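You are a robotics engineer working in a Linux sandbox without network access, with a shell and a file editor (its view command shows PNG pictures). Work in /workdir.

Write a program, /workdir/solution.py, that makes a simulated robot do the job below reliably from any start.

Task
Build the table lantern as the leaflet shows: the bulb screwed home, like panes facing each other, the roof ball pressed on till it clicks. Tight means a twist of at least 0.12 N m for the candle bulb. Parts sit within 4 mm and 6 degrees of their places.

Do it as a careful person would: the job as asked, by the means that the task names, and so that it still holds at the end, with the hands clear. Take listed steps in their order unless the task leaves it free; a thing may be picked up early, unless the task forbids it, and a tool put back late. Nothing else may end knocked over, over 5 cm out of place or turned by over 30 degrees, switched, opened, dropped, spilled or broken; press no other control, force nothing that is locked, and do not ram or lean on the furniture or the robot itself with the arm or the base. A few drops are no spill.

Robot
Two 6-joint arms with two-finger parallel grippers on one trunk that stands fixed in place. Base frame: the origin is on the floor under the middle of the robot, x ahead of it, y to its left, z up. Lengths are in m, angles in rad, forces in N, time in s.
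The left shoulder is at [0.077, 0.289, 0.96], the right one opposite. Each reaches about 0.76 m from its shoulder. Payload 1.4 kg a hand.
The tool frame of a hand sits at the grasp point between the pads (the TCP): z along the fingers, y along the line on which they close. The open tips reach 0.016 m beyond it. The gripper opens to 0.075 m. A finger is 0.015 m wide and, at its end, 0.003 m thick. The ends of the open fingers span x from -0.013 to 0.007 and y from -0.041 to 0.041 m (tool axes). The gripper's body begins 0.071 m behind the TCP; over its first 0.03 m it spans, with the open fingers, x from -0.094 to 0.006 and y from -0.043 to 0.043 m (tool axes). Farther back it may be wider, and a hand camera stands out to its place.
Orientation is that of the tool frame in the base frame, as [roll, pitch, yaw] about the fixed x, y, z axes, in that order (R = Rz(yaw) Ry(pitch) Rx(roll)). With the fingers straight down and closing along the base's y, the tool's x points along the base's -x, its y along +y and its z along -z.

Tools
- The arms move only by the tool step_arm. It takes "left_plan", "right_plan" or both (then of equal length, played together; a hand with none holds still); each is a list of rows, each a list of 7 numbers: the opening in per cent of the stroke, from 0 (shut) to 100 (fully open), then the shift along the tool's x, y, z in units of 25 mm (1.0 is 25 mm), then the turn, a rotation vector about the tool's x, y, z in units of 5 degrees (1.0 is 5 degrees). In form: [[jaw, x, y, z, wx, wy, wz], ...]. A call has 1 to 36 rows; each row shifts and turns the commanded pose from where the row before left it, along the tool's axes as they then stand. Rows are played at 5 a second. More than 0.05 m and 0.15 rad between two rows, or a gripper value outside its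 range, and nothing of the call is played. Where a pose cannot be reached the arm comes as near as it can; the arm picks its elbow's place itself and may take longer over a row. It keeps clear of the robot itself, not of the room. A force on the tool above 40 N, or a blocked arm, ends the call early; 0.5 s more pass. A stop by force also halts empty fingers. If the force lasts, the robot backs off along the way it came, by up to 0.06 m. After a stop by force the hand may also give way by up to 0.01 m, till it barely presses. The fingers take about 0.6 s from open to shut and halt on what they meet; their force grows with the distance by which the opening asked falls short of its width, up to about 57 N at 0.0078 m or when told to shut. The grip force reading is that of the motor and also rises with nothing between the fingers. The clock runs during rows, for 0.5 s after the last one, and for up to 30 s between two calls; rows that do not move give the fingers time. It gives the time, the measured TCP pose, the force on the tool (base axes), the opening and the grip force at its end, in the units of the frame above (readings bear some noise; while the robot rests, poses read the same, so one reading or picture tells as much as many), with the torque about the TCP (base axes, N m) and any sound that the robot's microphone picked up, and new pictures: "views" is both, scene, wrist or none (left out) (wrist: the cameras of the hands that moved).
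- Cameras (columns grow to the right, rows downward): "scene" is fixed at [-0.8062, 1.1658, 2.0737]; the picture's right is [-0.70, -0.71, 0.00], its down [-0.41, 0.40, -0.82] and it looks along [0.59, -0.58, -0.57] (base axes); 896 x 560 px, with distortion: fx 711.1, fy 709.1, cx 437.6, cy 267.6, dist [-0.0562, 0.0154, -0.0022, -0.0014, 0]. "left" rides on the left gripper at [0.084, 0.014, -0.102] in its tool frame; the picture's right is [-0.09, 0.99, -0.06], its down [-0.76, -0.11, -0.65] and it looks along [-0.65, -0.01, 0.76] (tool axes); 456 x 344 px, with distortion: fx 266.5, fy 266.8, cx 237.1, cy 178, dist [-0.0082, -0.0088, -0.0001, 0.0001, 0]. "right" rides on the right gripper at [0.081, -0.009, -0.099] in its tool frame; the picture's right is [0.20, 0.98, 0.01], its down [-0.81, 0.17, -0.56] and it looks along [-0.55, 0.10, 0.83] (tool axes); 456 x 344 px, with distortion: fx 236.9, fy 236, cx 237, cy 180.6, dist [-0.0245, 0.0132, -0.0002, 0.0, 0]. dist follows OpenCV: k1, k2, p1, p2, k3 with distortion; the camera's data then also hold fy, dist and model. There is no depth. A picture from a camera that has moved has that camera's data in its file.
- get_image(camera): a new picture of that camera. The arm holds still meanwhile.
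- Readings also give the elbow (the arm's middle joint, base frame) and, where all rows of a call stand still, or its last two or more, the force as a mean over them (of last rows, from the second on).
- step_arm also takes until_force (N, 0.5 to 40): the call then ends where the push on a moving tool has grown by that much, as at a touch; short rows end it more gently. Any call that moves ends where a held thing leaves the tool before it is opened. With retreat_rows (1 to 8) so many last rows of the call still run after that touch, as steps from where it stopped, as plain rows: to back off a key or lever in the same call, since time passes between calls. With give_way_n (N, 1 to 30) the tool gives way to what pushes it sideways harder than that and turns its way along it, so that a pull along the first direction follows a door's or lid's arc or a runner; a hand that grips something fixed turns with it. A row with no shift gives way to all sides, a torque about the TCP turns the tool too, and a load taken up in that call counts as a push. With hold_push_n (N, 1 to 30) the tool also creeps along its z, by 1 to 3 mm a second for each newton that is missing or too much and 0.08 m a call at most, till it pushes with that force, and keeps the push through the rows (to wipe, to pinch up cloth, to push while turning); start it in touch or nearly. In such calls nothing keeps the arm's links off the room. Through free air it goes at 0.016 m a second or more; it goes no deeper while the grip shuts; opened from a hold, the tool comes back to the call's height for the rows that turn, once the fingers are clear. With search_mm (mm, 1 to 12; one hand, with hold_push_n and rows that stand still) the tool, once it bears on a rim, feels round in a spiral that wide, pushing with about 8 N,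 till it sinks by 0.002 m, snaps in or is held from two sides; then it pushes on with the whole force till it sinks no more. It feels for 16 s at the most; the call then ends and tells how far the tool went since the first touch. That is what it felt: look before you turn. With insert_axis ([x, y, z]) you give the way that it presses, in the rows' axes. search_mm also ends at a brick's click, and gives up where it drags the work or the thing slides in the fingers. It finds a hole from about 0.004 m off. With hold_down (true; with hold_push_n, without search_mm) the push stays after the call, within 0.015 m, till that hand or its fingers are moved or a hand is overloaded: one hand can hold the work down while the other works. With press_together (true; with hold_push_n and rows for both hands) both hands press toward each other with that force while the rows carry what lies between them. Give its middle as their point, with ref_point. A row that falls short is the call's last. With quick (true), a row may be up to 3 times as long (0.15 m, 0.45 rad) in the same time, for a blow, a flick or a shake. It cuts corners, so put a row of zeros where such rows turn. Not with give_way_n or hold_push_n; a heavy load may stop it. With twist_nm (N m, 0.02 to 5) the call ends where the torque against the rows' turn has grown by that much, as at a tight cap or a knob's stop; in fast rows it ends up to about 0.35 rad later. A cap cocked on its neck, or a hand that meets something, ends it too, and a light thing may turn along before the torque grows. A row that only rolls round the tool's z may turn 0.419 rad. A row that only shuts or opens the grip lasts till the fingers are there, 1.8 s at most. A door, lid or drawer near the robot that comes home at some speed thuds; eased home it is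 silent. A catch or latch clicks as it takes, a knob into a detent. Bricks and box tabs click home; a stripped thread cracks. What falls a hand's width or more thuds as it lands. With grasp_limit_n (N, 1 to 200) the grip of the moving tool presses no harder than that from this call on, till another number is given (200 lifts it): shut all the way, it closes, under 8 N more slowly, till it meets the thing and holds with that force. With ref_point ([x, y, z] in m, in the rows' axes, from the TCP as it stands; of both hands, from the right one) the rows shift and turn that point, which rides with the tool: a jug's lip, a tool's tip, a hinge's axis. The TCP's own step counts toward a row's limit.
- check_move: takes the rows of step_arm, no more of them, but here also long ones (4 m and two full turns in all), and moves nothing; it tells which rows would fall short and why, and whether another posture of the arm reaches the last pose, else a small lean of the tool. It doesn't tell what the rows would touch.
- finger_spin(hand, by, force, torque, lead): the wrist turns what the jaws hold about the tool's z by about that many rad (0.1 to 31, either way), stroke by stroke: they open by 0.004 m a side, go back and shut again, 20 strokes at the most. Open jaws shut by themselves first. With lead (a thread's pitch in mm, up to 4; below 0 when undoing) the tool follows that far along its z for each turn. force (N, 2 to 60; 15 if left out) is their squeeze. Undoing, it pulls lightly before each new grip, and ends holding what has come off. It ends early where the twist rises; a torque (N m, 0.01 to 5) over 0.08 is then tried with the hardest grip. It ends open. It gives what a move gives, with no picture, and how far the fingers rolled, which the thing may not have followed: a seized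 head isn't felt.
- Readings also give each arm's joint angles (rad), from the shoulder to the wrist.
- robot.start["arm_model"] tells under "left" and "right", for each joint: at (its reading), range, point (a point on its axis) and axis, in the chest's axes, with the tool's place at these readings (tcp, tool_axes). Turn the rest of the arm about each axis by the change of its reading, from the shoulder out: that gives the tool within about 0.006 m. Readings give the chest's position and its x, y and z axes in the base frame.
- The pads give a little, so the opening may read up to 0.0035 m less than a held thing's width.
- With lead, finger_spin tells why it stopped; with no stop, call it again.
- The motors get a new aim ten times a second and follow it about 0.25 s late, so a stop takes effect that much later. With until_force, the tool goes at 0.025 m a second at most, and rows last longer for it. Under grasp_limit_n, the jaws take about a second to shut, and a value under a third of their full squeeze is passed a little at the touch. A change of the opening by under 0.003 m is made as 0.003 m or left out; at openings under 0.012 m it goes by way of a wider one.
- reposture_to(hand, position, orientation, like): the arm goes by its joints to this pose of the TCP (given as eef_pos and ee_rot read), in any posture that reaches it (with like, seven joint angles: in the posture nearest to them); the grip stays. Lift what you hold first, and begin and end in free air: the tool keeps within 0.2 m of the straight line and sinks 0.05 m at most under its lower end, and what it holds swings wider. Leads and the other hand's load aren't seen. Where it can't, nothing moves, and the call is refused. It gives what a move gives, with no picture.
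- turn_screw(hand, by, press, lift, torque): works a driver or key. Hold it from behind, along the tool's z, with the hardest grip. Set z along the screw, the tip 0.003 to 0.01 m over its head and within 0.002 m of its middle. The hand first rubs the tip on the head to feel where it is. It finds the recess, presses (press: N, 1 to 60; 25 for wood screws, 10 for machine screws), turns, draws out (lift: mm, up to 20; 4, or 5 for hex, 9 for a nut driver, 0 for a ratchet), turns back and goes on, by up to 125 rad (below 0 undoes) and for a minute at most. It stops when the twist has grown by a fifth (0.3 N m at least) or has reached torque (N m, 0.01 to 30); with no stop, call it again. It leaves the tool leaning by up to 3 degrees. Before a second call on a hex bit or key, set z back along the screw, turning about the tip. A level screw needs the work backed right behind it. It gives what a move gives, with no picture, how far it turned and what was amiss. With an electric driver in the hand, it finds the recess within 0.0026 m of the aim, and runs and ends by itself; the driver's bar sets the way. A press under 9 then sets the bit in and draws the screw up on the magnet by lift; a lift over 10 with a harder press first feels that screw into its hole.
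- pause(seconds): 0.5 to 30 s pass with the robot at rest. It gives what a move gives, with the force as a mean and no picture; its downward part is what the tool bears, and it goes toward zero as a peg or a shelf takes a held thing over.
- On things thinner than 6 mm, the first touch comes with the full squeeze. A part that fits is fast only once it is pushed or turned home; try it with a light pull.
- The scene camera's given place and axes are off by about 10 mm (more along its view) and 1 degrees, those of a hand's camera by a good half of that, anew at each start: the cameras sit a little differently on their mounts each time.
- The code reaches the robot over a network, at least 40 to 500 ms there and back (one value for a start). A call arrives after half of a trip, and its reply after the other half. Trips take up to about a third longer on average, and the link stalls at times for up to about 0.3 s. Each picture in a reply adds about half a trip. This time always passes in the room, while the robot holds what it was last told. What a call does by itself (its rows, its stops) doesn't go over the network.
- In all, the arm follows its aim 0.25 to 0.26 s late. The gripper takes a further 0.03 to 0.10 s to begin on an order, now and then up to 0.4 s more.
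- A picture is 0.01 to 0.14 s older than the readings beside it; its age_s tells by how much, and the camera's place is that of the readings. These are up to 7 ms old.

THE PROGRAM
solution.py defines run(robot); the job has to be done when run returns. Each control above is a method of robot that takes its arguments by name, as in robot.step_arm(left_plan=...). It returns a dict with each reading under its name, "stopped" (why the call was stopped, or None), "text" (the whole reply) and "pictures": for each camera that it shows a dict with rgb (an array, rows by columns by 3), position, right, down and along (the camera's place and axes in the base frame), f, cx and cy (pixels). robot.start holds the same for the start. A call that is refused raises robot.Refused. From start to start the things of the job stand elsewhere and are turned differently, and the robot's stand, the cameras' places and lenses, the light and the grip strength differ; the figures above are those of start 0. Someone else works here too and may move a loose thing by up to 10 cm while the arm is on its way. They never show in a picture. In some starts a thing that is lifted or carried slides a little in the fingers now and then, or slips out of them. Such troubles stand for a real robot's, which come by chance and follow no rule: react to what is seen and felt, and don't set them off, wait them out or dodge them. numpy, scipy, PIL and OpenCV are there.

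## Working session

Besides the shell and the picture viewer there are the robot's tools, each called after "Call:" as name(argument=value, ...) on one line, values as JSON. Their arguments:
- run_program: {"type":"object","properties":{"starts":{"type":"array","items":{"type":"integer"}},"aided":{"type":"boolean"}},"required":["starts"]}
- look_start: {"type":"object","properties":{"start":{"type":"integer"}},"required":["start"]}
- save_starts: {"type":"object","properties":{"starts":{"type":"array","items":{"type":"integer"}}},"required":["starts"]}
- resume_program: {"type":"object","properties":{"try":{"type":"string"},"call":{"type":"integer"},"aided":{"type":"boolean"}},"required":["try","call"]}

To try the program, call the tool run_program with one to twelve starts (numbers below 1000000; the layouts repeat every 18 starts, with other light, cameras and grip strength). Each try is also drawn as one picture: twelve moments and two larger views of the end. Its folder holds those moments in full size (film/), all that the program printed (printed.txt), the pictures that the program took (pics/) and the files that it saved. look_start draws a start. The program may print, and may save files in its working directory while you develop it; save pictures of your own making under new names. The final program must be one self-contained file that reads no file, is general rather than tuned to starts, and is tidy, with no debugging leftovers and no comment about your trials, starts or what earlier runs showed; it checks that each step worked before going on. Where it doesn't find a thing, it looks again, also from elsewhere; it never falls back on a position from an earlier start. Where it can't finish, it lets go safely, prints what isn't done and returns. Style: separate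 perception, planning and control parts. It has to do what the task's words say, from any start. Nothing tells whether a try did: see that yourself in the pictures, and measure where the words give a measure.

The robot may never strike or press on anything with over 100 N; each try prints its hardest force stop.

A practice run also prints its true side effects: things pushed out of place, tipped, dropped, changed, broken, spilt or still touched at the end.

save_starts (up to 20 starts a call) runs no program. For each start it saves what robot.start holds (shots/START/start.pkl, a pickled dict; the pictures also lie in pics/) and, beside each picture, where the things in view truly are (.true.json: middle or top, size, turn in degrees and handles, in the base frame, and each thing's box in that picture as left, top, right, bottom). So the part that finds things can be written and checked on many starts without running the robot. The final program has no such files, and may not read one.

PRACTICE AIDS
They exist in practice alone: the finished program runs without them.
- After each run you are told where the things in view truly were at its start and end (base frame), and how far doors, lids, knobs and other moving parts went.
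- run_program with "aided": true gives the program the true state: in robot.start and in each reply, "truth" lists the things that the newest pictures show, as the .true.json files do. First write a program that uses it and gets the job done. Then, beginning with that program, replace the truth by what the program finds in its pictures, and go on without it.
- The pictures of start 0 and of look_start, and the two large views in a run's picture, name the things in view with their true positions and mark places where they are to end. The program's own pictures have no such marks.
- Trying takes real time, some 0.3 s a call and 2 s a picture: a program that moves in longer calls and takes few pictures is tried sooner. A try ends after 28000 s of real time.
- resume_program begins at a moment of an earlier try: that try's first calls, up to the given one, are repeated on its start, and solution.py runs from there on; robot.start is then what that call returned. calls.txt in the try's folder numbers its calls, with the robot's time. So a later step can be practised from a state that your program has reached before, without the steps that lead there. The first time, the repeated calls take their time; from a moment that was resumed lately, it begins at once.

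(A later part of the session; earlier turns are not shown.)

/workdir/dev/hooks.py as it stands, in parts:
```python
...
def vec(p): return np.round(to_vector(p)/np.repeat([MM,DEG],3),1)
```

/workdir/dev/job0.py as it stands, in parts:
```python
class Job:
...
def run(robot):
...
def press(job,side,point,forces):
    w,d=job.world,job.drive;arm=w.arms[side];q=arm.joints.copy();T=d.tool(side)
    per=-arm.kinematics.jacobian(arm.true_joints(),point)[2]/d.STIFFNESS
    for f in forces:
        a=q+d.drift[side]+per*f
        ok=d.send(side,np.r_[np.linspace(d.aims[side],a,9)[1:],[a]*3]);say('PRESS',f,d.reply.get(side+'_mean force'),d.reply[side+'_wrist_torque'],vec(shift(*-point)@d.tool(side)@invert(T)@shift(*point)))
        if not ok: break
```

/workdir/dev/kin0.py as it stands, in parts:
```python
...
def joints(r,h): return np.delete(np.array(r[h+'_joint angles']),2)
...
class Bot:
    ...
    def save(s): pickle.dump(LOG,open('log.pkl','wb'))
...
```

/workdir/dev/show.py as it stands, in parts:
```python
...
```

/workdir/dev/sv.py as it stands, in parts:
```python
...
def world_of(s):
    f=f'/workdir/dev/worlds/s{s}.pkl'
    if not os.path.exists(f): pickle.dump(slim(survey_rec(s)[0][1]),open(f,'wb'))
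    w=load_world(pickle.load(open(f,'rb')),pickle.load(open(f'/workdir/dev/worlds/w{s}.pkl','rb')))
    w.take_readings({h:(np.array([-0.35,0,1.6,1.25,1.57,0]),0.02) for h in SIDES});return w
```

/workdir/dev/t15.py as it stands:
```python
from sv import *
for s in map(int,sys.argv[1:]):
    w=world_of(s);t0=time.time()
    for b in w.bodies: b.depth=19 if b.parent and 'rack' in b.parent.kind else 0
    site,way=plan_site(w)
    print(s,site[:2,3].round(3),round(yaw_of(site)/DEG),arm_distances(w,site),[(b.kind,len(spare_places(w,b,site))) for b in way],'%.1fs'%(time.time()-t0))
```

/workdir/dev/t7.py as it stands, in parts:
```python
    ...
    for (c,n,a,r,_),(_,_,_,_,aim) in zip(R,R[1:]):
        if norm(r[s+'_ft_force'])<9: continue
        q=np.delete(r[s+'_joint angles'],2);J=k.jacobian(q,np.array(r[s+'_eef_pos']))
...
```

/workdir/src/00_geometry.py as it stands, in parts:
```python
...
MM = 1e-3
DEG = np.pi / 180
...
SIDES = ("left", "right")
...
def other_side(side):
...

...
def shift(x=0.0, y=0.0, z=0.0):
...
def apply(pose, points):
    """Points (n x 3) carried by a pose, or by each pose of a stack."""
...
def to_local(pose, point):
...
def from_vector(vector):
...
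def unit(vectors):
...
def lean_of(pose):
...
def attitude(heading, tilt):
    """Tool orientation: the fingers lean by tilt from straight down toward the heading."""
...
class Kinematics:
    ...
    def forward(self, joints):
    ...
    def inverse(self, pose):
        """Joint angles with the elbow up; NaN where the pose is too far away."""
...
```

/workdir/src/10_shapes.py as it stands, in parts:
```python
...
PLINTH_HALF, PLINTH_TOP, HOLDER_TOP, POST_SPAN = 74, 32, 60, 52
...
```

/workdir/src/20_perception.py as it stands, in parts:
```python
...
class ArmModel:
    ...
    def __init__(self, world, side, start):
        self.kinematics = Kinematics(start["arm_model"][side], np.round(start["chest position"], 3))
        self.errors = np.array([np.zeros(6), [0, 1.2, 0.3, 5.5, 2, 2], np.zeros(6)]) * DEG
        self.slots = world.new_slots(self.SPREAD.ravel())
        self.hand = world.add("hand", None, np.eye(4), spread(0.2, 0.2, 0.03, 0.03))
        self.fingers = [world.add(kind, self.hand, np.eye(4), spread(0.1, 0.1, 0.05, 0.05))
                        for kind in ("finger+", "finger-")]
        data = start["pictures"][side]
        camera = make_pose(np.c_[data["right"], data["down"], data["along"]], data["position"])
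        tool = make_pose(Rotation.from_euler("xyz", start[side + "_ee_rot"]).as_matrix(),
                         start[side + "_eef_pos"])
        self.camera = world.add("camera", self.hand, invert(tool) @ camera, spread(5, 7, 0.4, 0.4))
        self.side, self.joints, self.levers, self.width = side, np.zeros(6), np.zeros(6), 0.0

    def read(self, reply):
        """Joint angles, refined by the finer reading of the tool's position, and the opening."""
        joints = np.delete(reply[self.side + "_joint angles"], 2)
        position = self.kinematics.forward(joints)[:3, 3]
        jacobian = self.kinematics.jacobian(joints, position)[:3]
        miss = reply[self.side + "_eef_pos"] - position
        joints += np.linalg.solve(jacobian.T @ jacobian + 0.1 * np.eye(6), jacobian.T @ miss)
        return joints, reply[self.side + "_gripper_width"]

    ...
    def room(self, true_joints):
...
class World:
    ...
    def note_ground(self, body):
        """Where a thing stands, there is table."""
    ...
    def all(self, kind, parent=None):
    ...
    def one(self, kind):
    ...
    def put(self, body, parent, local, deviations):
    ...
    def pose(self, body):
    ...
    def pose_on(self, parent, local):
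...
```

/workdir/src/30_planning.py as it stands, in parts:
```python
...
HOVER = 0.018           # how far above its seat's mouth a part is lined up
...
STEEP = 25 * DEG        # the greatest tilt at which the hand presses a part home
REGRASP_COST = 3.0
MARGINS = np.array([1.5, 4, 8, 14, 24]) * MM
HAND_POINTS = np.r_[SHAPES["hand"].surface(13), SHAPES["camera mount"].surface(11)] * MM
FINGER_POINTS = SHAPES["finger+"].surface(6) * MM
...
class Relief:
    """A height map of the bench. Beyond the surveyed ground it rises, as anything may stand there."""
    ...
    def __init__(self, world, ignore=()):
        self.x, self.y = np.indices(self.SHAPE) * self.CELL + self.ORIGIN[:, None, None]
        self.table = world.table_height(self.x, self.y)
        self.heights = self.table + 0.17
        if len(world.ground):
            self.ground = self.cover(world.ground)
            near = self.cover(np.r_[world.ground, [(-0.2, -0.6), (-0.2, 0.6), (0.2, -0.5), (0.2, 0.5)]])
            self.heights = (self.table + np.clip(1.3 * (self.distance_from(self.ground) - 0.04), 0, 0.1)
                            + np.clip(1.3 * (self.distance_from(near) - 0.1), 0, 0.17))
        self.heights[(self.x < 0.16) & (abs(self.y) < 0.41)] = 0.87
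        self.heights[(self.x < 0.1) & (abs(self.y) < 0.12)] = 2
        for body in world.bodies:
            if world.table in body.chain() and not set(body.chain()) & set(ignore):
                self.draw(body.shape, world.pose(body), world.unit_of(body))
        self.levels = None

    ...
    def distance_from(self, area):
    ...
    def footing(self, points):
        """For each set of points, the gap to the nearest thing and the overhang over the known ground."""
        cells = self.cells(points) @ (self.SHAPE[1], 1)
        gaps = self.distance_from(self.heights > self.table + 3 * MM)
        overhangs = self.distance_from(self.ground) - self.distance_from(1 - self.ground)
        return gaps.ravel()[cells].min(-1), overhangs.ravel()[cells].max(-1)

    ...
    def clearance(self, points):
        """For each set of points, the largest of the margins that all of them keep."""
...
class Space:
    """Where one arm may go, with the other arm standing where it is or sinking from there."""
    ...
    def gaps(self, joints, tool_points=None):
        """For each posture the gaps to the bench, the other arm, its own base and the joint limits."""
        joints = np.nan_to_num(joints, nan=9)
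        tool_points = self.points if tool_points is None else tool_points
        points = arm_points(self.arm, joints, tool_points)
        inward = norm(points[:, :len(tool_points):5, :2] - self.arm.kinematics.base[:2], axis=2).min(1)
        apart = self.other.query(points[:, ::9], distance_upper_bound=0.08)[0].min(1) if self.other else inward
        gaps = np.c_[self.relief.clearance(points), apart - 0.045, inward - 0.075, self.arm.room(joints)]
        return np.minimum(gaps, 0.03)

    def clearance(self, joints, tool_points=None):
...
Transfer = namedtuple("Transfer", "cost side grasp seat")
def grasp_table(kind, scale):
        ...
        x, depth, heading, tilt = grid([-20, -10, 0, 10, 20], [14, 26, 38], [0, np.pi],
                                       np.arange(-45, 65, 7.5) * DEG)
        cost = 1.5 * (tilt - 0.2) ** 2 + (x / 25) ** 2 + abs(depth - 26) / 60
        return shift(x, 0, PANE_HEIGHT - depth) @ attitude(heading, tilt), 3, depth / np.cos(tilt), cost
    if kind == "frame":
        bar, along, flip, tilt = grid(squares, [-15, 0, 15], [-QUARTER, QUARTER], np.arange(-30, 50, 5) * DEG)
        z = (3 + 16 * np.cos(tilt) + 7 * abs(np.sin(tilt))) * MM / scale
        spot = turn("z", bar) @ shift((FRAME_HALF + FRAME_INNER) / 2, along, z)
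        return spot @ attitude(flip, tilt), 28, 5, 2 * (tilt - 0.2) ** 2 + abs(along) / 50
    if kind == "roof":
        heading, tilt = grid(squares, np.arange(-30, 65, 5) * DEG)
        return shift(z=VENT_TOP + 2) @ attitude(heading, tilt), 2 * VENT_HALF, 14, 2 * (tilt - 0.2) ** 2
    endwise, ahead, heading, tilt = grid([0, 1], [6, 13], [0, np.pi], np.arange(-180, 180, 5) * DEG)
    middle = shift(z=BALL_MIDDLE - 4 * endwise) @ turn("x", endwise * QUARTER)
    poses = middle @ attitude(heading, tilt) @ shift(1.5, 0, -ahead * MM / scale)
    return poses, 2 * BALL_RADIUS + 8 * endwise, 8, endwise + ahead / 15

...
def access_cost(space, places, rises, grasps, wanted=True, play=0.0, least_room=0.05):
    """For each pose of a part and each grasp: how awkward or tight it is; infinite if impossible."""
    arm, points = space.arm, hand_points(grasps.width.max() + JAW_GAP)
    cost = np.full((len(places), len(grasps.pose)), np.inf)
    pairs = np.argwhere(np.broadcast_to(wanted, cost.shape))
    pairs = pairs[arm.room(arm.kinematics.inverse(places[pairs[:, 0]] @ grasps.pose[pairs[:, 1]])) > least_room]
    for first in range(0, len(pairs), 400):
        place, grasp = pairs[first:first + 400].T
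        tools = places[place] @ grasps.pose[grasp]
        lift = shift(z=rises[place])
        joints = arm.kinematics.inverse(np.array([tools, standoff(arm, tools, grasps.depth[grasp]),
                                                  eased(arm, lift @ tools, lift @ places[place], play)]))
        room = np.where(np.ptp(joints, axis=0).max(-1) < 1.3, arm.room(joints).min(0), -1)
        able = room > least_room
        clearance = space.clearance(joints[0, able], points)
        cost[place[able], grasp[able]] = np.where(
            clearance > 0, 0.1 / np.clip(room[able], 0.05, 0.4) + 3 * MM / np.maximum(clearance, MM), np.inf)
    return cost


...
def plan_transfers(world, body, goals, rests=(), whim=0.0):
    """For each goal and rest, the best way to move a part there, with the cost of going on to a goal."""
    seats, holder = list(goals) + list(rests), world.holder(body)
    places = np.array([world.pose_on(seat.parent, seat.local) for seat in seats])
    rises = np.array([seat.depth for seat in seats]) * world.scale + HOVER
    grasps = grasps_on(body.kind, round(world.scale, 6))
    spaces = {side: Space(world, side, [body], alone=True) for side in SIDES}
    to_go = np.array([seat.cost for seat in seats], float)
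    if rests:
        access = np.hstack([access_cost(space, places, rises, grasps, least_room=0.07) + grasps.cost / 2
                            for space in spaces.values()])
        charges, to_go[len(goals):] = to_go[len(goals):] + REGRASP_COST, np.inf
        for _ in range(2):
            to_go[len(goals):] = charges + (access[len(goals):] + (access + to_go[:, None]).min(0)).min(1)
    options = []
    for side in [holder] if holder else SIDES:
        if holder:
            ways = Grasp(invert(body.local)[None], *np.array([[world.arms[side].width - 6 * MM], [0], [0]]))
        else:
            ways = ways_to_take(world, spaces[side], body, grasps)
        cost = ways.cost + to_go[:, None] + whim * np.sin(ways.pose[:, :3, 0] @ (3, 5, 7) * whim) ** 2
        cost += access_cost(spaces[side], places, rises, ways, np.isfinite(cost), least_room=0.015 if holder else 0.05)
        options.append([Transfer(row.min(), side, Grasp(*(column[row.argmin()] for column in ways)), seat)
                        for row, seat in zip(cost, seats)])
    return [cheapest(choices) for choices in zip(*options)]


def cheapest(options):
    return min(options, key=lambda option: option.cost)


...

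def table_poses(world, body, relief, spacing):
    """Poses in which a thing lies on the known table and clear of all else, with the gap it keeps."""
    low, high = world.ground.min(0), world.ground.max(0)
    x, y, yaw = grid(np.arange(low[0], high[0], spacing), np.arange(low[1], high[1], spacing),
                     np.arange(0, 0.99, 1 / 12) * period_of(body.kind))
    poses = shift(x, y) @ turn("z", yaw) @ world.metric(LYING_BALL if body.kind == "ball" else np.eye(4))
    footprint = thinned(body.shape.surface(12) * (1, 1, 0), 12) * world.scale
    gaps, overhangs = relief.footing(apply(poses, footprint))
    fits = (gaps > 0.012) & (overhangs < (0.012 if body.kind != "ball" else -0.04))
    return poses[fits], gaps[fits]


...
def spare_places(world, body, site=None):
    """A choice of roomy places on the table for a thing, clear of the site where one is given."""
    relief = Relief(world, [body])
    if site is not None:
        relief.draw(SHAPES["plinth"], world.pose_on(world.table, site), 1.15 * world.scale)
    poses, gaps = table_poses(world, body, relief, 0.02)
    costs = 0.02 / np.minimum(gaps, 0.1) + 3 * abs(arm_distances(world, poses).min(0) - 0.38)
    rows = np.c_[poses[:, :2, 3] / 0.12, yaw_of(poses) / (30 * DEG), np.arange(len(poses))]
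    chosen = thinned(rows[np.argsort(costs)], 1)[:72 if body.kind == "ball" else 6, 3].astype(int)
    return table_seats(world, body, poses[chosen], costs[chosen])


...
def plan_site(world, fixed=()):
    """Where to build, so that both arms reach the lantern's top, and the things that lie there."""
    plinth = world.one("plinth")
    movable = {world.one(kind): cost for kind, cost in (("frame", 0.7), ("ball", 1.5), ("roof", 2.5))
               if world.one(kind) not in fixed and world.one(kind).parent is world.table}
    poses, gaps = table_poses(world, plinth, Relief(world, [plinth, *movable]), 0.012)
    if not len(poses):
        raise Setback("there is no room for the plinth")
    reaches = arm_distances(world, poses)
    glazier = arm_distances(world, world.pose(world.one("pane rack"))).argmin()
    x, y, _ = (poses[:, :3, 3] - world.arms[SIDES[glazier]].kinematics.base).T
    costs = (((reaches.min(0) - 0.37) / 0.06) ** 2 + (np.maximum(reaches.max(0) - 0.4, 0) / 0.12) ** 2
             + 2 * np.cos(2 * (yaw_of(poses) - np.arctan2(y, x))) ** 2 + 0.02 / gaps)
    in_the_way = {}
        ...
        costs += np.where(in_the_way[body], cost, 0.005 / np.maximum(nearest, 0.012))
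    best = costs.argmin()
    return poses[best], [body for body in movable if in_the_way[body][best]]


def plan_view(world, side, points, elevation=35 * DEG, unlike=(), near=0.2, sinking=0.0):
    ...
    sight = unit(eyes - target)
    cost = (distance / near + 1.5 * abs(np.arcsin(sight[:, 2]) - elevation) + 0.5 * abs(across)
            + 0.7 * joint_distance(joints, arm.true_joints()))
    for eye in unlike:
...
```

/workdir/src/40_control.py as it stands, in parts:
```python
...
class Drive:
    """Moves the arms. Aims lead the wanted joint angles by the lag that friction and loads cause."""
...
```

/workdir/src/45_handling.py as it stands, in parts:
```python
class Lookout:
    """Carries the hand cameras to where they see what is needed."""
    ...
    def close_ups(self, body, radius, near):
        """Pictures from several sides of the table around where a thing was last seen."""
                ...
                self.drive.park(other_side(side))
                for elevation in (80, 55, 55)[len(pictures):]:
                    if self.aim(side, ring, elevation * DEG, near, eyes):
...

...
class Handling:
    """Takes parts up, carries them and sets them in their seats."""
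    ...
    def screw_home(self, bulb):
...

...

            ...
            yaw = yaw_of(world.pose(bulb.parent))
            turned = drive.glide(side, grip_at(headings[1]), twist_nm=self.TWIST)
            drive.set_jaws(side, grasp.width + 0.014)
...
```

```bash
cd /workdir/dev && cat > dry.py <<'E'
"""offline dry run of the whole job on saved worlds: python dry.py [j4=deg] layouts..."""
from sv import *
import traceback
class Mock:
    class Refused(Exception): pass
    def __init__(s,w,start):
        s.start=start;s.k={h:w.arms[h].kinematics for h in SIDES};s.q={h:w.arms[h].joints.copy() for h in SIDES}
        s.T={h:s.k[h].forward(s.q[h]) for h in SIDES};s.w={h:0.004 for h in SIDES};s.t=0;s.expect=0.032;s.tw=0;s.calls=0
    def step_arm(s,**k):
        s.calls+=1
        for h in SIDES:
            for row in k.get(h+'_plan',[]):
                v=np.array(row[1:])*np.repeat([.025,5*DEG],3);assert norm(v[:3])<=.05 and norm(v[3:])<=.15,row
                s.T[h]=s.T[h]@from_vector(v);s.w[h]=row[0]*.00075 or s.expect;s.t+=.2
                a=s.k[h].inverse(s.T[h]);s.q[h]=np.clip(s.q[h],a-Drive.LAG,a+Drive.LAG)
        s.t+=1;s.tw+='twist_nm' in k
        r=dict(stopped='torque' if 'twist_nm' in k and s.tw>5 else None,text='click',t=s.t)
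        if r['stopped']: s.T={h:s.k[h].forward(s.q[h]) if h+'_plan' in k else s.T[h] for h in SIDES}
        for h in SIDES: r.update({h+'_joint angles':np.insert(s.q[h],2,0),h+'_eef_pos':s.k[h].forward(s.q[h])[:3,3],h+'_gripper_width':s.w[h],h+'_ft_force':[0,0,30],h+'_wrist_torque':[0,0,0]})
        return r
OUT=[]
def tl(T): return round((np.pi-lean_of(T))/DEG)
def look(self,side,*f,**k): self.picture=None;M.t+=1;M.calls+=1;return []
Lookout.look=look;Lookout.survey=lambda s:None;Drive.bias=lambda s,side,j,push=0:s.drift[side]
def locate(*a): return True
def find(self,b,roughly_known=False): OUT.append('views%d'%len(self.close_ups(b,0.015,0.17)))
Lookout.find=find
_grip=Handling.grip
def grip(self,b,side,g,*a):
    M.expect=g.width-MM;OUT.append('%s%s%d'%(b.kind[:2],side[0].upper(),tl(self.world.pose(b)@g.pose)));return _grip(self,b,side,g,*a)
Handling.grip=grip
def sits(self,b,seat,eyes):
    self.world.put(b,seat.parent,seat.local,np.zeros(6));OUT[-1]+='>'+seat.parent.kind[:2];return True
Handling.sits=sits
_watch=Handling.watch
def watch(self,*a):
    r=_watch(self,*a)
    OUT[-1]+='(%d)'%(100*norm(self.lookout.eye(a[0])-a[2][:3,3])) if r else '(BLIND)';return r
Handling.watch=watch
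j4=None
for a in sys.argv[1:]:
    if '=' in a: j4=float(a[3:]);continue
    s=int(a);w=world_of(s);st=pickle.load(open(f'/workdir/dev/worlds/s{s}.pkl','rb'));t0=time.time()
    for b in w.bodies:
        b.depth=19 if b.parent and 'rack' in b.parent.kind else 0
    if j4 is not None:
        for arm in w.arms.values(): arm.errors[0][3]=j4*DEG
    w.note_ground(w.one('ball'));M=Mock(w,st);job=Job(M);job.world.__dict__.update(w.__dict__);job.drive.aims={h:w.arms[h].joints for h in SIDES}
    OUT.clear()
    try: job.run()
    except Exception: traceback.print_exc()
    print(s,'%.0fs sim %d calls %d'%(time.time()-t0,M.t,M.calls),*OUT,flush=True)
E
sleep 150; cat o1.txt o2.txt | sed -E 's/ (fr|pl|ro|po|pa) [0-9.]+\/[0-9]+//g'; timeout 400 python dry.py 0
```

```text
0 True 21s bu 0.86/110 [3, 0, 2, 3] [336.4 -42.7   0.    0.    0.   16.7]
1 True 22s bu 0.87/105 [3, 0, 2, 3] [291.5 -35.3  -0.    0.   -0.   82.9]
2 True 30s bu 0.86/100 [3, 0, 2, 3] [355.  -73.5   0.    0.   -0.   86.7]
3 True 23s bu 0.85/122 [3, 0, 2, 3] [334.2 -33.9   0.   -0.    0.   -3.7]
4 True 24s bu 0.87/123 [3, 0, 2, 3] [303.   14.4   0.   -0.   -0.    3. ]
5 True 23s bu 0.86/102 [3, 0, 2, 2] [274.7 -54.9   0.    0.    0.   79. ]
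7 True 23s bu 0.87/116 [3, 0, 2, 3] [302.7  10.7   0.   -0.   -0.    1.8]
9 True 24s bu 0.91/98 [3, 0, 2, 2] [465.  157.2  -0.   -0.   -0.   47.5]
10 True 25s bu 0.92/97 [3, 0, 2, 3] [449.6 129.5   0.    0.   -0.   50.1]
11 True 22s bu 0.81/82 [3, 0, 2, 3] [407.  -86.5  -0.    0.    0.   81.6]
12 True 22s bu 0.84/115 [3, 0, 2, 3] [400.8 -48.9   0.    0.    0.   52.3]
13 True 23s bu 0.86/108 [3, 0, 2, 3] [316.5 -78.9   0.    0.   -0.   77.6]
14 True 24s bu 0.81/117 [3, 0, 2, 3] [318.4  44.6   0.    0.    0.    1.9]
15 True 24s bu 0.90/132 [3, 0, 2, 3] [303.6   4.8  -0.   -0.   -0.    6.3]
16 True 23s bu 0.77/91 [3, 0, 2, 3] [300.9 -90.5  -0.    0.    0.   67.8]
17 True 24s bu 0.87/104 [3, 0, 2, 3] [446.3 185.3   0.   -0.    0.   51.6]
setting the plinth within reach: the left arm cannot get to its goal
setting the plinth within reach: the left arm cannot get to its goal
setting the plinth within reach: the left arm cannot get to its goal
setting the plinth within reach: the left arm cannot get to its goal
setting the plinth within reach: the left arm cannot get to its goal
setting the plinth within reach: the left arm cannot get to its goal
setting the plinth within reach: the left arm cannot get to its goal
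Not done: setting the plinth within reach, screwing the bulb home, post 1, post 2, post 3, post 4, amber pane 1, amber pane 2, green pane 1, green pane 2, the top frame, the roof, pressing the roof ball on
0 7s sim 85 calls 31 frL25>pl plL1>ta frL34 frL34 frL34 frL34 frL34 frL34 frL34
```

```bash
cd /workdir/dev && python - <<'E'
s=open('dry.py').read()
s=s.replace("j4=None\n","""_route=Space.route
def route(self,a,b):
    try: return _route(self,a,b)
    except Setback: print('  gaps',self.gaps(np.array([a,b]))*1e3,vec(self.arm.kinematics.forward(b)) if np.isfinite(b).all() else None,b);raise
Space.route=route
Job.ATTEMPTS=3
j4=None
""",1)
open('dry.py','w').write(s)
E
timeout 400 python dry.py 0
```

```text
  gaps [[ 4. 30. 30. 30.]
 [ 0. 30. 30. 30.]] [323.8 -15.8 813.7  -9.5 144.7   3. ] [1.01 0.53 1.88 0.45 2.12 1.06]
setting the plinth within reach: the left arm cannot get to its goal
  gaps [[ 4. 30. 30. 30.]
 [ 0. 30. 30. 30.]] [323.8 -15.8 813.7  -9.5 144.7   3. ] [1.01 0.53 1.88 0.45 2.12 1.06]
setting the plinth within reach: the left arm cannot get to its goal
  gaps [[ 4. 30. 30. 30.]
 [ 0. 30. 30. 30.]] [323.8 -15.8 813.7  -9.5 144.7   3. ] [1.01 0.53 1.88 0.45 2.12 1.06]
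setting the plinth within reach: the left arm cannot get to its goal
Not done: setting the plinth within reach, screwing the bulb home, post 1, post 2, post 3, post 4, amber pane 1, amber pane 2, green pane 1, green pane 2, the top frame, the roof, pressing the roof ball on
0 4s sim 85 calls 31 frL25>pl plL1>ta frL34 frL34 frL34
```

```bash
cd /workdir && python - <<'E'
p='src/30_planning.py';s=open(p).read()
s=s.replace('''        clearance = space.clearance(joints[0, able], points)
''','''        clearance = space.clearance(joints[0, able], points)
        clearance[clearance > 0] *= space.clearance(joints[1, able][clearance > 0], points) > 3 * MM
''').replace("attitude(flip, tilt), 28, 5,","attitude(flip, tilt), 28, 14,")
open(p,'w').write(s)
E
cd dev; timeout 400 python dry.py 0
```

```text
The lantern is built.
0 30s sim 1175 calls 401 frL25>pl plL1>ta frL15>ta buL10(36)>pl poL7(36)>pl poL7(36)>pl poL7(28)>pl poL7(28)>pl paR23(28)>pl paR30(36)>pl paR23(28)>pl paR23(36)>pl frL25(28)>pl roR20(28)>pl views3 baR18>ta baR22(22)>ro baL5
```

```bash
cd /workdir/dev; grep -h "view \[" ../runs/02[0-4]_start0/log.txt | head -14; sed -n '/^def plan_view/,$p' ../src/30_planning.py | head -5; python - <<'E'
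import re
s=open('dry.py').read()
s=s.replace("j4=None\n","""if os.environ.get('V'):
    _pv=plan_view
    def plan_view(w,side,pts,*a):
        T=_pv(w,side,pts,*a);e=(T@w.arms[side].camera.local)[:3,3]-pts.mean(0);o=w.pose(w.arms[other_side(side)].camera)[:3,3]-pts.mean(0)
        print(side,vec(T)[:3],tl(T),'dist %.2f elev %.0f az %.0f other az %.0f'%(norm(e),np.arcsin(unit(e)[2])/DEG,np.arctan2(e[1],e[0])/DEG,np.arctan2(o[1],o[0])/DEG),pts.mean(0),Space(w,side).gaps(w.arms[side].kinematics.inverse(T)[None])*1e3);return T
j4=None
""",1)
open('dry.py','w').write(s)
E
V=1 python dry.py 0
```

```text
[234] view [357.6 -88.2 870.2 -82.5 107.5  38.5]
[260] view [ 381.  -193.7  844.   -90.7   90.7   52.4]
[265] view [ 381.  -193.1  843.9  -90.7   90.7   52.4]
[297] view [ 230.8 -164.9  921.2    0.   140.     0. ]
[297] view [ 234.7 -163.4  918.9    0.   140.     0. ]
[297] view [246.6 -69.2 890.6 -54.3 131.   19.7]
[364] view [338.4  81.6 981.1  97.5  97.5 -45.5]
[401] view [305.1 173.6 980.7  82.5 107.5 -38.5]
[437] view [412.1 108.  953.3 104.3  80.  -60.2]
[462] view [310.8  30.2 944.2  31.3 116.8 -18.1]
[491] view [ 262.  -147.2  971.3  -61.8  107.1   35.7]
[519] view [256.9 132.5 969.3  61.8 107.1 -35.7]
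def plan_view(world, side, points, elevation=35 * DEG, unlike=(), near=0.2, sinking=0.0):
    """A free tool pose whose camera shows the points, from another side than the given eyes do."""
    arm, space, target = world.arms[side], Space(world, side, sinking=sinking), points.mean(0)
    heading, tilt, distance, across = grid(np.arange(24) * 15 * DEG, np.arange(-10, 70, 10) * DEG,
                                           near * np.array([0.85, 1, 1.2, 1.5, 1.9]), [-0.35, 0, 0.35])
The lantern is built.
0 30s sim 1175 calls 401 frL25>pl plL1>ta frL15>ta buL10(36)>pl poL7(36)>pl poL7(36)>pl poL7(28)>pl poL7(28)>pl paR23(28)>pl paR30(36)>pl paR23(28)>pl paR23(36)>pl frL25(28)>pl roR20(28)>pl views3 baR18>ta baR22(22)>ro baL5
```

```bash
cd /workdir/dev; sed -i 's/^j4=None$/    import lib;lib.plan_view=plan_view\nj4=None/' dry.py; V=1 python dry.py 0
```

```text
right [ 427.4 -171.4  885. ] 60 dist 0.36 elev 10 az -71 other az 71 [0.32 0.04 0.8 ] [[14.   25.32 30.   30.  ]]
right [ 429.7 -175.3  893.4] 50 dist 0.36 elev 19 az -56 other az 89 [ 0.28 -0.02  0.78] [[24. 30. 30. 30.]]
right [ 362.4 -102.9  899.7] 50 dist 0.36 elev 20 az -60 other az 89 [0.26 0.08 0.78] [[14.   22.79 30.   30.  ]]
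right [357.  -43.8 872.6] 50 dist 0.28 elev 20 az -90 other az -179 [0.36 0.09 0.78] [[24. 30. 30. 30.]]
right [ 370.  -142.4  872.5] 50 dist 0.28 elev 20 az -90 other az -179 [ 0.37 -0.01  0.78] [[24.   21.35 30.   30.  ]]
left [225.6 112.3 978.4] 50 dist 0.28 elev 19 az 109 other az -170 [ 0.33 -0.01  0.89] [[24. 30. 30. 30.]]
left [ 366.9  276.6 1035.3] 40 dist 0.36 elev 29 az 84 other az -170 [0.31 0.09 0.89] [[24.   26.98 30.   30.  ]]
left [381.4 143.6 955.7] 60 dist 0.28 elev 10 az 56 other az -79 [0.27 0.03 0.89] [[24. 30. 30. 30.]]
left [ 227.1  111.2 1074. ] 30 dist 0.36 elev 40 az 150 other az -80 [0.37 0.04 0.89] [[24.   28.11 16.27 30.  ]]
right [248.3 -79.  996.8] 50 dist 0.28 elev 20 az -120 other az 159 [0.32 0.04 0.9 ] [[24.   24.11 30.   30.  ]]
left [318.4 195.4 967.1] 60 dist 0.28 elev 10 az 101 other az -170 [0.32 0.04 0.9 ] [[24. 30. 30. 30.]]
right [ 542.2 -109.8  799.8] 10 dist 0.17 elev 80 az 90 other az 124 [ 0.54 -0.07  0.75] [[14. 30. 30. 30.]]
right [558.3 -69.1 791. ] 20 dist 0.14 elev 50 az 180 other az 124 [ 0.54 -0.07  0.75] [[14. 30. 30. 30.]]
right [558.3 -69.1 791. ] 20 dist 0.14 elev 50 az 180 other az 124 [ 0.54 -0.07  0.75] [[14. 30. 30. 30.]]
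left [ 252.4   88.6 1026.2] 50 dist 0.23 elev 20 az 135 other az -96 [0.32 0.04 0.95] [[24.   19.02 30.   30.  ]]
The lantern is built.
0 31s sim 1175 calls 401 frL25>pl plL1>ta frL15>ta buL10(36)>pl poL7(36)>pl poL7(36)>pl poL7(28)>pl poL7(28)>pl paR23(28)>pl paR30(36)>pl paR23(28)>pl paR23(36)>pl frL25(28)>pl roR20(28)>pl views3 baR18>ta baR22(22)>ro baL5
```

```bash
cd /workdir && python - <<'E'
p='src/30_planning.py';s=open(p).read()
s=s.replace("near * np.array([0.85, 1, 1.2, 1.5, 1.9])","near * np.geomspace(0.9, 1.9, 8)").replace("cost = (distance / near + ","cost = (1.5 * distance / near + ").replace("apart - 0.045","apart - 0.04")
open(p,'w').write(s)
p='src/45_handling.py';s=open(p).read()
s=s.replace("(80, 55, 55)","(55, 55, 85)")
open(p,'w').write(s)
E
cd dev; (timeout 570 python dry.py 1 2 3 4 5 6 7 8 9 > o1.txt 2>&1 &); timeout 560 python dry.py 10 11 12 13 14 15 16 17 0 > o2.txt 2>&1; sleep 10; cat o1.txt o2.txt | grep -v "is built"
```

```text
1 28s sim 1208 calls 396 frR25>pl plR1>ta frR35>ta buL1(36)>pl poL14(26)>pl poL22(26)>pl poL14(36)>pl poL7(36)>pl paR23(32)>pl paR30(26)>pl paR30(36)>pl paR30(32)>pl frR25(26)>pl roR15(29)>pl views3 baL27(21)>ro baR1
2 28s sim 1203 calls 397 frR25>pl plR20>ta frR30>ta buL10(32)>pl poL15(26)>pl poL15(29)>pl poR22(29)>pl poL22(29)>pl paR15(29)>pl paR30(32)>pl paR30(26)>pl paR15(29)>pl frR10(32)>pl roR20(23)>pl views3 baL3(21)>ro baR10
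3 27s sim 1182 calls 393 frR25>pl plR30>ta frR35>ta buL1(32)>pl poL14(32)>pl poL14(32)>pl poL22(32)>pl poL15(32)>pl paR30(29)>pl paR30(23)>pl paR30(32)>pl paR38(29)>pl frR15(29)>pl roR25(29)>pl views3 baL12(21)>ro baR4
4 32s sim 1258 calls 419 frR30>pl plR30>ta frR35>ta buL1(29)>pl poL7(32)>pl poL7(29)>pl poL7(26)>pl poL15(32)>pl paR23(29)>pl paR23(32)>pl paR30(26)>pl paR30(26)>pl frR34(26)>pl roR20(26)>pl views3 baR16>ta baR27(23)>ro baL4
5 32s sim 1210 calls 406 frR30>pl plR0>ta frR35>ta buL0(32)>pl poL15(36)>pl poL7(36)>pl poL7(29)>pl poR15(36)>pl paR23(32)>pl paR30(32)>pl paR23(29)>pl paR23(26)>pl frR30(26)>pl roR10(32)>pl views3 baR13>ta baR26(23)>ro baR10
pressing the roof ball on: neither arm can bring the ball to its place
pressing the roof ball on: neither arm can bring the ball to its place
pressing the roof ball on: neither arm can bring the ball to its place
clearing the hands: neither arm can bring the ball to its place
clearing the hands: neither arm can bring the ball to its place
clearing the hands: neither arm can bring the ball to its place
Not done: pressing the roof ball on
6 42s sim 1163 calls 385 frL30>pl plL1>ta frL30>ta buL1(32)>pl poL7(36)>pl poL7(29)>pl poL7(26)>pl poL15(29)>pl paR23(26)>pl paL60(29)>pa paR30(29)>pl paR23(32)>pl paR30(23)>pl frL30(26)>pl roR20(26)>pl views3 baR34
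7 34s sim 1220 calls 408 frR25>pl plL20>ta frL15>ta buL10(32)>pl poL7(36)>pl poL7(29)>pl poL7(29)>pl poL15(29)>pl paR23(29)>pl paR30(29)>pl paR30(32)>pl paR23(29)>pl frL40(26)>pl roR20(29)>pl views3 baR13>ta baR22(23)>ro baR10
Traceback (most recent call last):
  File "/workdir/dev/dry.py", line 62, in <module>
    try: job.run()
         ~~~~~~~^^
  File "/workdir/src/50_job.py", line 34, in run
    while steps and self.persist(*steps[0]):
                    ~~~~~~~~~~~~^^^^^^^^^^^
  File "/workdir/src/50_job.py", line 42, in persist
    step()
    ~~~~^^
  File "/workdir/src/50_job.py", line 88, in set_plinth
    self.bring(frame, spare_places(world, frame))
    ~~~~~~~~~~^^^^^^^^^^^^^^^^^^^^^^^^^^^^^^^^^^^
  File "/workdir/src/50_job.py", line 61, in bring
    plan = plan_transfer(self.world, body, goals, self.attempt / 2)
  File "/workdir/src/30_planning.py", line 314, in plan_transfer
    plan = cheapest(plan_transfers(world, body, goals, whim=whim))
                    ~~~~~~~~~~~~~~^^^^^^^^^^^^^^^^^^^^^^^^^^^^^^^
  File "/workdir/src/30_planning.py", line 302, in plan_transfers
    cost += access_cost(spaces[side], places, rises, ways, np.isfinite(cost), least_room=0.015 if holder else 0.05)
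            ~~~~~~~~~~~^^^^^^^^^^^^^^^^^^^^^^^^^^^^^^^^^^^^^^^^^^^^^^^^^^^^^^^^^^^^^^^^^^^^^^^^^^^^^^^^^^^^^^^^^^^^
  File "/workdir/src/30_planning.py", line 256, in access_cost
    pairs = pairs[arm.room(arm.kinematics.inverse(places[pairs[:, 0]] @ grasps.pose[pairs[:, 1]])) > least_room]
                                                  ~~~~~~~~~~~~~~~~~~~~^~~~~~~~~~~~~~~~~~~~~~~~~~
ValueError: matmul: Input operand 1 has a mismatch in its core dimension 0, with gufunc signature (n?,k),(k,m?)->(n?,m?) (size 4 is different from 0)
8 2s sim 74 calls 28 frR30>pl plR0>ta
9 29s sim 1242 calls 404 frL35>pl plR30>ta frR29>ta buL0(36)>pl poL22(36)>pl poL22(32)>pl poL45(29)>pl poL1 poL22(32)>pl paL23(32)>pl paR37(32)>pl paR30(26)>pl paL31(29)>pl frR35(26)>pl roR35(26)>pl views3 baR2(19)>ro baL5
10 29s sim 1263 calls 415 frR30>pl plL30>ta frR35>ta buL0(29)>pl poL15(29)>pl poL22(29)>pl poL30(32)>pl poL0 poL37(26)>pl poL0 paR22(32)>pl paR37(29)>pl paR22(29)>pl paR37(26)>pl frR35(26)>pl roR35(26)>pl views3 baR3(19)>ro baL5
pressing the roof ball on: neither arm can bring the ball to its place
pressing the roof ball on: neither arm can bring the ball to its place
pressing the roof ball on: neither arm can bring the ball to its place
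clearing the hands: neither arm can bring the ball to its place
clearing the hands: neither arm can bring the ball to its place
clearing the hands: neither arm can bring the ball to its place
Not done: pressing the roof ball on
11 39s sim 1097 calls 369 frR25>pl plR20>ta frR30>ta buL10(32)>pl poL22(29)>pl poL22(29)>pl poL22(26)>pl poL37(26)>pl poR7 paR22(29)>pl paR30(29)>pl paR30(26)>pl paR22(26)>pl frR15(32)>pl roR25(26)>pl views3 baR20
  gaps [[ 0. 30. 30. 30.]
 [14. 30. 30. 30.]] [394.  -60.2 971.2  18.3 139.3  -6.7] [0.78 0.27 1.62 0.85 2.15 0.92]
the roof: there is no free way for the right arm
  gaps [[ 0. 30. 30. 30.]
 [14. 30. 30. 30.]] [394.  -60.2 971.2  18.3 139.3  -6.7] [0.78 0.27 1.62 0.85 2.15 0.92]
the roof: there is no free way for the right arm
  gaps [[ 0. 30. 30. 30.]
 [14. 30. 30. 30.]] [394.  -60.2 971.2  18.3 139.3  -6.7] [0.78 0.27 1.62 0.85 2.15 0.92]
the roof: there is no free way for the right arm
  gaps [[ 0. 30. 30. 30.]
 [ 0. 30. 30. 30.]] [ 223.8 -107.7  811.5 -131.7   77.3   48.3] [ 0.57  0.15  2.46  0.49  0.87 -1.49]
clearing the hands: the right arm cannot get to its goal
  gaps [[ 0. 30. 30. 30.]
 [ 0. 30. 30. 30.]] [ 223.8 -107.7  811.5 -131.7   77.3   48.3] [ 0.57  0.15  2.46  0.49  0.87 -1.49]
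clearing the hands: the right arm cannot get to its goal
  gaps [[ 0. 30. 30. 30.]
 [ 0. 30. 30. 30.]] [ 223.8 -107.7  811.5 -131.7   77.3   48.3] [ 0.57  0.15  2.46  0.49  0.87 -1.49]
clearing the hands: the right arm cannot get to its goal
Not done: the roof, pressing the roof ball on
12 45s sim 1104 calls 374 frR35>pl plR0>ta frR30>ta buL21(26)>pl poL37(26)>pl poR7 poL45(32)>pl poR7 poR45(32)>pl poR7 poR45(32)>pl poR0 paR15(29)>pl paR30(29)>pl paR15(29)>pl paR30(29)>pl frR25(26)>pl roR40
13 34s sim 1268 calls 412 frR25>pl plR10>ta frR35>ta buL0(32)>pl poL15(32)>pl poL15(32)>pl poR15(36)>pl poL15(36)>pl paR30(32)>pl paR30(32)>pl paR30(29)>pl paR30(26)>pl frR30(26)>pl roR15(26)>pl views3 baR3>ta baR32(21)>ro baR0
14 35s sim 1263 calls 416 frR25>pl plL9>ta frR29>ta buL9(32)>pl poL14(36)>pl poL7(29)>pl poL7(26)>pl poL15(29)>pl paR23(29)>pl paR23(26)>pl paR15(26)>pl paR23(32)>pl frL30(26)>pl roR20(26)>pl views3 baR23>ta baR27(23)>ro baR4
15 28s sim 1203 calls 397 frR25>pl plR20>ta frR35>ta buL0(29)>pl poL7(29)>pl poL7(26)>pl poL15(29)>pl poL15(36)>pl paR30(26)>pl paR38(26)>pl paR30(29)>pl paR30(32)>pl frL30(26)>pl roR20(26)>pl views3 baR31(19)>ro baR5
16 26s sim 1219 calls 403 frR25>pl plR0>ta frR35>ta buL0(32)>pl poL15(29)>pl poR15(29)>pl poL15(32)>pl poL15(36)>pl paR23(29)>pl paR23(29)>pl paR23(26)>pl paR23(29)>pl frR25(26)>pl roR10(32)>pl views3 baL12(21)>ro baR5
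Traceback (most recent call last):
  File "/workdir/dev/dry.py", line 62, in <module>
    try: job.run()
         ~~~~~~~^^
  File "/workdir/src/50_job.py", line 34, in run
    while steps and self.persist(*steps[0]):
                    ~~~~~~~~~~~~^^^^^^^^^^^
  File "/workdir/src/50_job.py", line 42, in persist
    step()
    ~~~~^^
  File "/workdir/src/50_job.py", line 88, in set_plinth
    self.bring(frame, spare_places(world, frame))
    ~~~~~~~~~~^^^^^^^^^^^^^^^^^^^^^^^^^^^^^^^^^^^
  File "/workdir/src/50_job.py", line 61, in bring
    plan = plan_transfer(self.world, body, goals, self.attempt / 2)
  File "/workdir/src/30_planning.py", line 314, in plan_transfer
    plan = cheapest(plan_transfers(world, body, goals, whim=whim))
                    ~~~~~~~~~~~~~~^^^^^^^^^^^^^^^^^^^^^^^^^^^^^^^
  File "/workdir/src/30_planning.py", line 302, in plan_transfers
    cost += access_cost(spaces[side], places, rises, ways, np.isfinite(cost), least_room=0.015 if holder else 0.05)
            ~~~~~~~~~~~^^^^^^^^^^^^^^^^^^^^^^^^^^^^^^^^^^^^^^^^^^^^^^^^^^^^^^^^^^^^^^^^^^^^^^^^^^^^^^^^^^^^^^^^^^^^
  File "/workdir/src/30_planning.py", line 256, in access_cost
    pairs = pairs[arm.room(arm.kinematics.inverse(places[pairs[:, 0]] @ grasps.pose[pairs[:, 1]])) > least_room]
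                                                  ~~~~~~~~~~~~~~~~~~~~^~~~~~~~~~~~~~~~~~~~~~~~~~
ValueError: matmul: Input operand 1 has a mismatch in its core dimension 0, with gufunc signature (n?,k),(k,m?)->(n?,m?) (size 4 is different from 0)
17 2s sim 68 calls 29 frL25>pl plL30>ta
0 31s sim 1179 calls 400 frL25>pl plL1>ta frL15>ta buL10(36)>pl poL7(36)>pl poL7(36)>pl poL7(26)>pl poL7(32)>pl paR23(32)>pl paR30(32)>pl paR23(29)>pl paR23(29)>pl frL25(26)>pl roR20(29)>pl views3 baR18>ta baR22(21)>ro baL5
```

```bash
cd /workdir && ls shots/12/pics; python - <<'E'
from PIL import Image
import glob
im=Image.open(glob.glob('shots/12/pics/*scene.png')[0]).convert('RGB').crop((300,170,660,500)).resize((1080,990),Image.BICUBIC).point(lambda v:int(255*(v/255)**0.55))
im.save('dev/a.png')
E
```

```text
000_left.json
000_left.png
000_left.true.json
000_right.json
000_right.png
000_right.true.json
000_scene.json
000_scene.png
000_scene.true.json
```

View /workdir/dev/a.png

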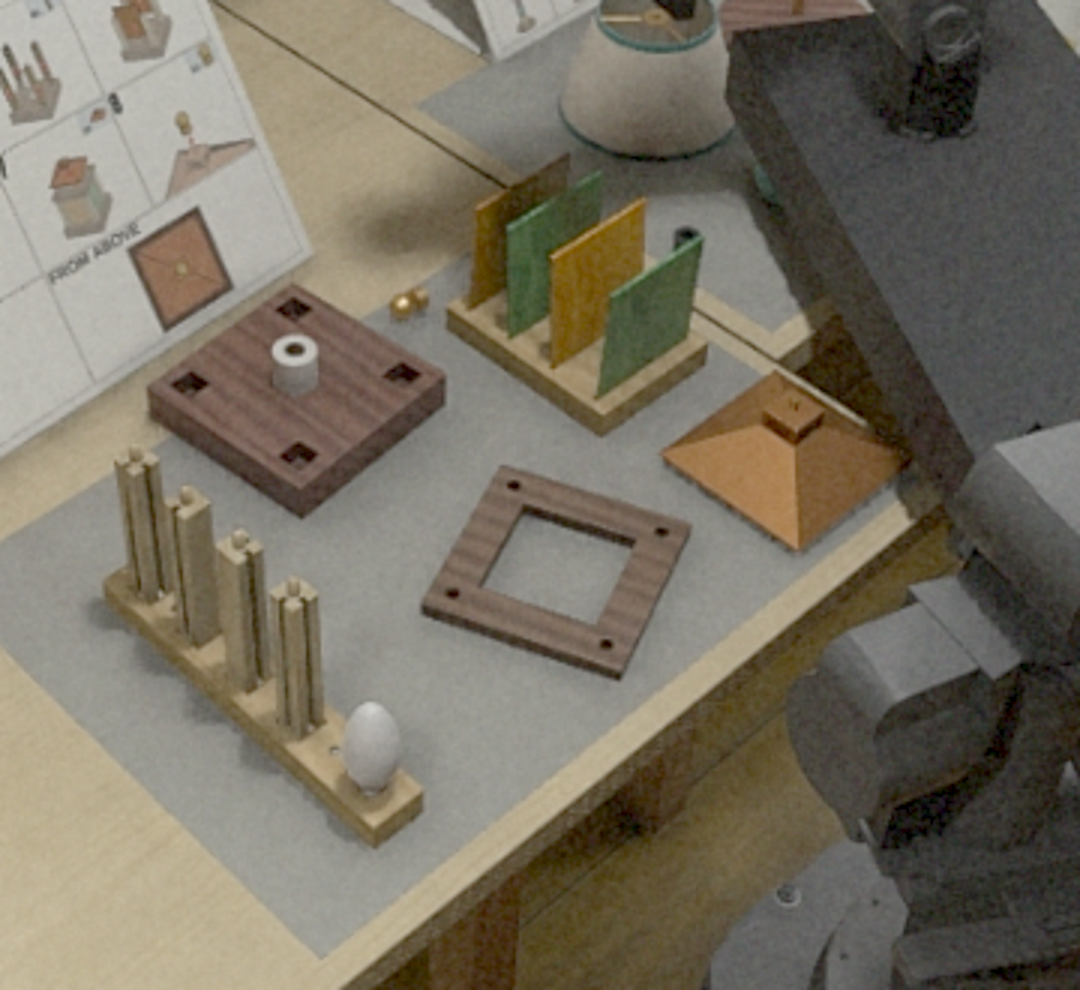

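```bash
cd /workdir && python - <<'E'
p='src/30_planning.py';s=open(p).read()
s=s.replace('''        self.heights[(self.x < 0.16) & (abs(self.y) < 0.41)] = 0.87
        self.heights[(self.x < 0.1) & (abs(self.y) < 0.12)] = 2
''','').replace("self.distance_from(self.heights > self.table + 3 * MM)","self.distance_from((self.heights > self.table + 3 * MM) | (self.x < SHELF_FRONT + 0.02))")
s=s.replace('''        inward = norm(points[:, :len(tool_points):5, :2] - self.arm.kinematics.base[:2], axis=2).min(1)
        apart = self.other.query(points[:, ::9], distance_upper_bound=0.08)[0].min(1) if self.other else inward
        gaps = np.c_[self.relief.clearance(points), apart - 0.04, inward - 0.075, self.arm.room(joints)]
''','''        x, y, z = points[:, :len(tool_points):4].T
        shelf = np.max([x - SHELF_FRONT, abs(y) - 0.41, abs(z - 0.83) - 0.04], 0)
        trunk = np.maximum(x - 0.1, abs(y) - 0.12)
        base = np.hypot(x - self.arm.kinematics.base[0], y - self.arm.kinematics.base[1]) - 0.075
        robot = np.min([shelf, trunk, base], axis=(0, 1))
        other = self.other.query(points[:, ::9], distance_upper_bound=0.08)[0].min(1) - 0.04 if self.other else robot
        gaps = np.c_[self.relief.clearance(points), other, robot, self.arm.room(joints)]
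''').replace("the other arm, its own base and the joint limits","the other arm, the robot's body and the joint limits")
s=s.replace("REGRASP_COST = 3.0\n","REGRASP_COST = 3.0\nSHELF_FRONT = 0.16      # the front edge of the shelf on which the arms stand\n")
s=s.replace('''    places = np.array([world.pose_on(seat.parent, seat.local) for seat in seats])
    rises = np.array([seat.depth for seat in seats]) * world.scale + HOVER
''','''    leeway = 3 * MM * bool(holder)
    places = shift(z=leeway) @ np.reshape([world.pose_on(seat.parent, seat.local) for seat in seats], (-1, 4, 4))
    rises = np.array([seat.depth for seat in seats]) * world.scale + HOVER - leeway
''').replace("    return min(options, key=lambda option: option.cost)","    return min(options, key=lambda option: option.cost, default=Transfer(np.inf, None, None, None))")
s=s.replace("table_poses(world, body, relief, 0.02)","table_poses(world, body, relief)").replace("Relief(world, [plinth, *movable]), 0.012)","Relief(world, [plinth, *movable]))").replace("def table_poses(world, body, relief, spacing):","def table_poses(world, body, relief, spacing=0.012):")
open(p,'w').write(s)
E
cd dev; (timeout 570 python dry.py 6 8 17 > o1.txt 2>&1 &); timeout 560 python dry.py 11 12 > o2.txt 2>&1; sleep 30; cat o1.txt o2.txt | grep -v "is built" | uniq
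```

```text
6 36s sim 1299 calls 432 frL30>pl plL1>ta frL30>ta buL10(32)>pl poL7(36)>pl poL7(29)>pl poL7(26)>pl poL15(29)>pl paR23(26)>pl paL60(29)>pa paR30(29)>pl paR23(32)>pl paR30(23)>pl frL30(26)>pl roR20(26)>pl views3 baR34>ta baR17(21)>ro baL1
setting the plinth within reach: neither arm can bring the frame to its place
Not done: setting the plinth within reach, screwing the bulb home, post 1, post 2, post 3, post 4, amber pane 1, amber pane 2, green pane 1, green pane 2, the top frame, the roof, pressing the roof ball on
8 5s sim 81 calls 29 frR30>pl plR0>ta
setting the plinth within reach: neither arm can bring the frame to its place
Not done: setting the plinth within reach, screwing the bulb home, post 1, post 2, post 3, post 4, amber pane 1, amber pane 2, green pane 1, green pane 2, the top frame, the roof, pressing the roof ball on
17 5s sim 75 calls 30 frL25>pl plL30>ta
11 35s sim 1245 calls 415 frR25>pl plR20>ta frR30>ta buL10(32)>pl poL22(29)>pl poL22(29)>pl poL22(26)>pl poL37(26)>pl poR7 paR22(29)>pl paR30(29)>pl paR30(26)>pl paR22(26)>pl frR15(32)>pl roR25(26)>pl views3 baR30>ta baR17(23)>ro baR5
12 36s sim 1303 calls 435 frR35>pl plR0>ta frR30>ta buL21(26)>pl poL37(26)>pl poR7 poL45(32)>pl poR7 poR45(29)>pl poR0 poR45(32)>pl poR7 paR15(23)>pl paR30(26)>pl paR15(29)>pl paR30(29)>pl frR25(32)>pl roR35(32)>pl views3 baR12(21)>ro baR0
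```

```bash
cd /workdir && python - <<'E'
p='src/30_planning.py';s=open(p).read()
s=s.replace('''    best = costs.argmin()
    return poses[best], [body''','''        spare = table_poses(world, body, Relief(world, [body, plinth] if body.kind == "frame" else [body]))[0]
        corners = apply(spare[::len(spare) // 150 + 1], np.concatenate(body.shape.corners)[::2] * world.scale)
        for i in np.flatnonzero(in_the_way[body]):
            spots = to_local(poses[i], corners)[..., :2]
            if not (np.maximum(spots.min(1), -spots.max(1)) > PLINTH_HALF * world.scale + 0.024).any():
                costs[i] += 20
    best = costs.argmin()
    return poses[best], [body''')
open(p,'w').write(s)
E
cd dev; python t15.py $(seq 0 17);  (timeout 570 python dry.py 8 > o1.txt 2>&1 &); timeout 560 python dry.py 17 > o2.txt 2>&1; sleep 10; cat o1.txt o2.txt | grep -v "is built" | uniq
```

```text
0 [0.32 0.04] 7 [0.37 0.42] [('frame', 0)] 1.2s
1 [ 0.31 -0.04] 0 [0.42 0.36] [('frame', 0)] 0.9s
2 [ 0.36 -0.06] 82 [0.47 0.39] [('frame', 0)] 1.0s
3 [ 0.34 -0.03] 0 [0.43 0.39] [('frame', 0)] 0.9s
4 [0.3  0.01] 7 [0.38 0.39] [('frame', 0)] 1.0s
5 [ 0.32 -0.05] 82 [0.44 0.36] [('frame', 0)] 1.1s
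6 [0.33 0.04] 7 [0.38 0.43] [('frame', 0)] 1.3s
7 [ 0.32 -0.02] 0 [0.41 0.38] [('frame', 0)] 1.1s
8 [ 0.34 -0.27] 30 [0.63 0.28] [('frame', 0)] 1.1s
9 [0.41 0.08] 75 [0.42 0.52] [('frame', 0)] 1.3s
10 [0.39 0.06] 0 [0.41 0.49] [('frame', 0)] 1.2s
11 [ 0.4 -0.1] 75 [0.53 0.4 ] [('frame', 0)] 0.9s
12 [ 0.39 -0.06] 75 [0.49 0.41] [('frame', 0)] 1.2s
13 [ 0.33 -0.05] 82 [0.44 0.37] [('frame', 0)] 1.1s
14 [ 0.33 -0.03] 0 [0.43 0.39] [('frame', 0)] 1.0s
15 [ 0.32 -0.01] 7 [0.4  0.38] [('frame', 0)] 0.9s
16 [ 0.31 -0.06] 82 [0.44 0.35] [('frame', 0)] 1.4s
17 [0.43 0.16] 45 [0.39 0.59] [('frame', 0)] 1.0s
pressing the roof ball on: neither arm can bring the ball to its place
Not done: pressing the roof ball on
8 32s sim 1208 calls 380 frR30>pl plR0>ta frR35>ta buR10(26)>pl poR7(32)>pl poR7(29)>pl poR7(32)>pl poR7(29)>pl paR15(26)>pl paR30(26)>pl paR30(29)>pl paR37(26)>pl frR10(26)>pl roR15(23)>pl views3 views3 views3
17 27s sim 1196 calls 406 frL25>pl plL30>ta frL35>ta buL0(36)>pl poL22(26)>pl poL15(32)>pl poL30(32)>pl poL0 poL37(BLIND)>pl poL7 paL30(29)>pl paL38(29)>pl paR45(26)>pl paR45(29)>pl frR40(26)>pl roL20(26)>pl views3 baR3(23)>ro baL0
```

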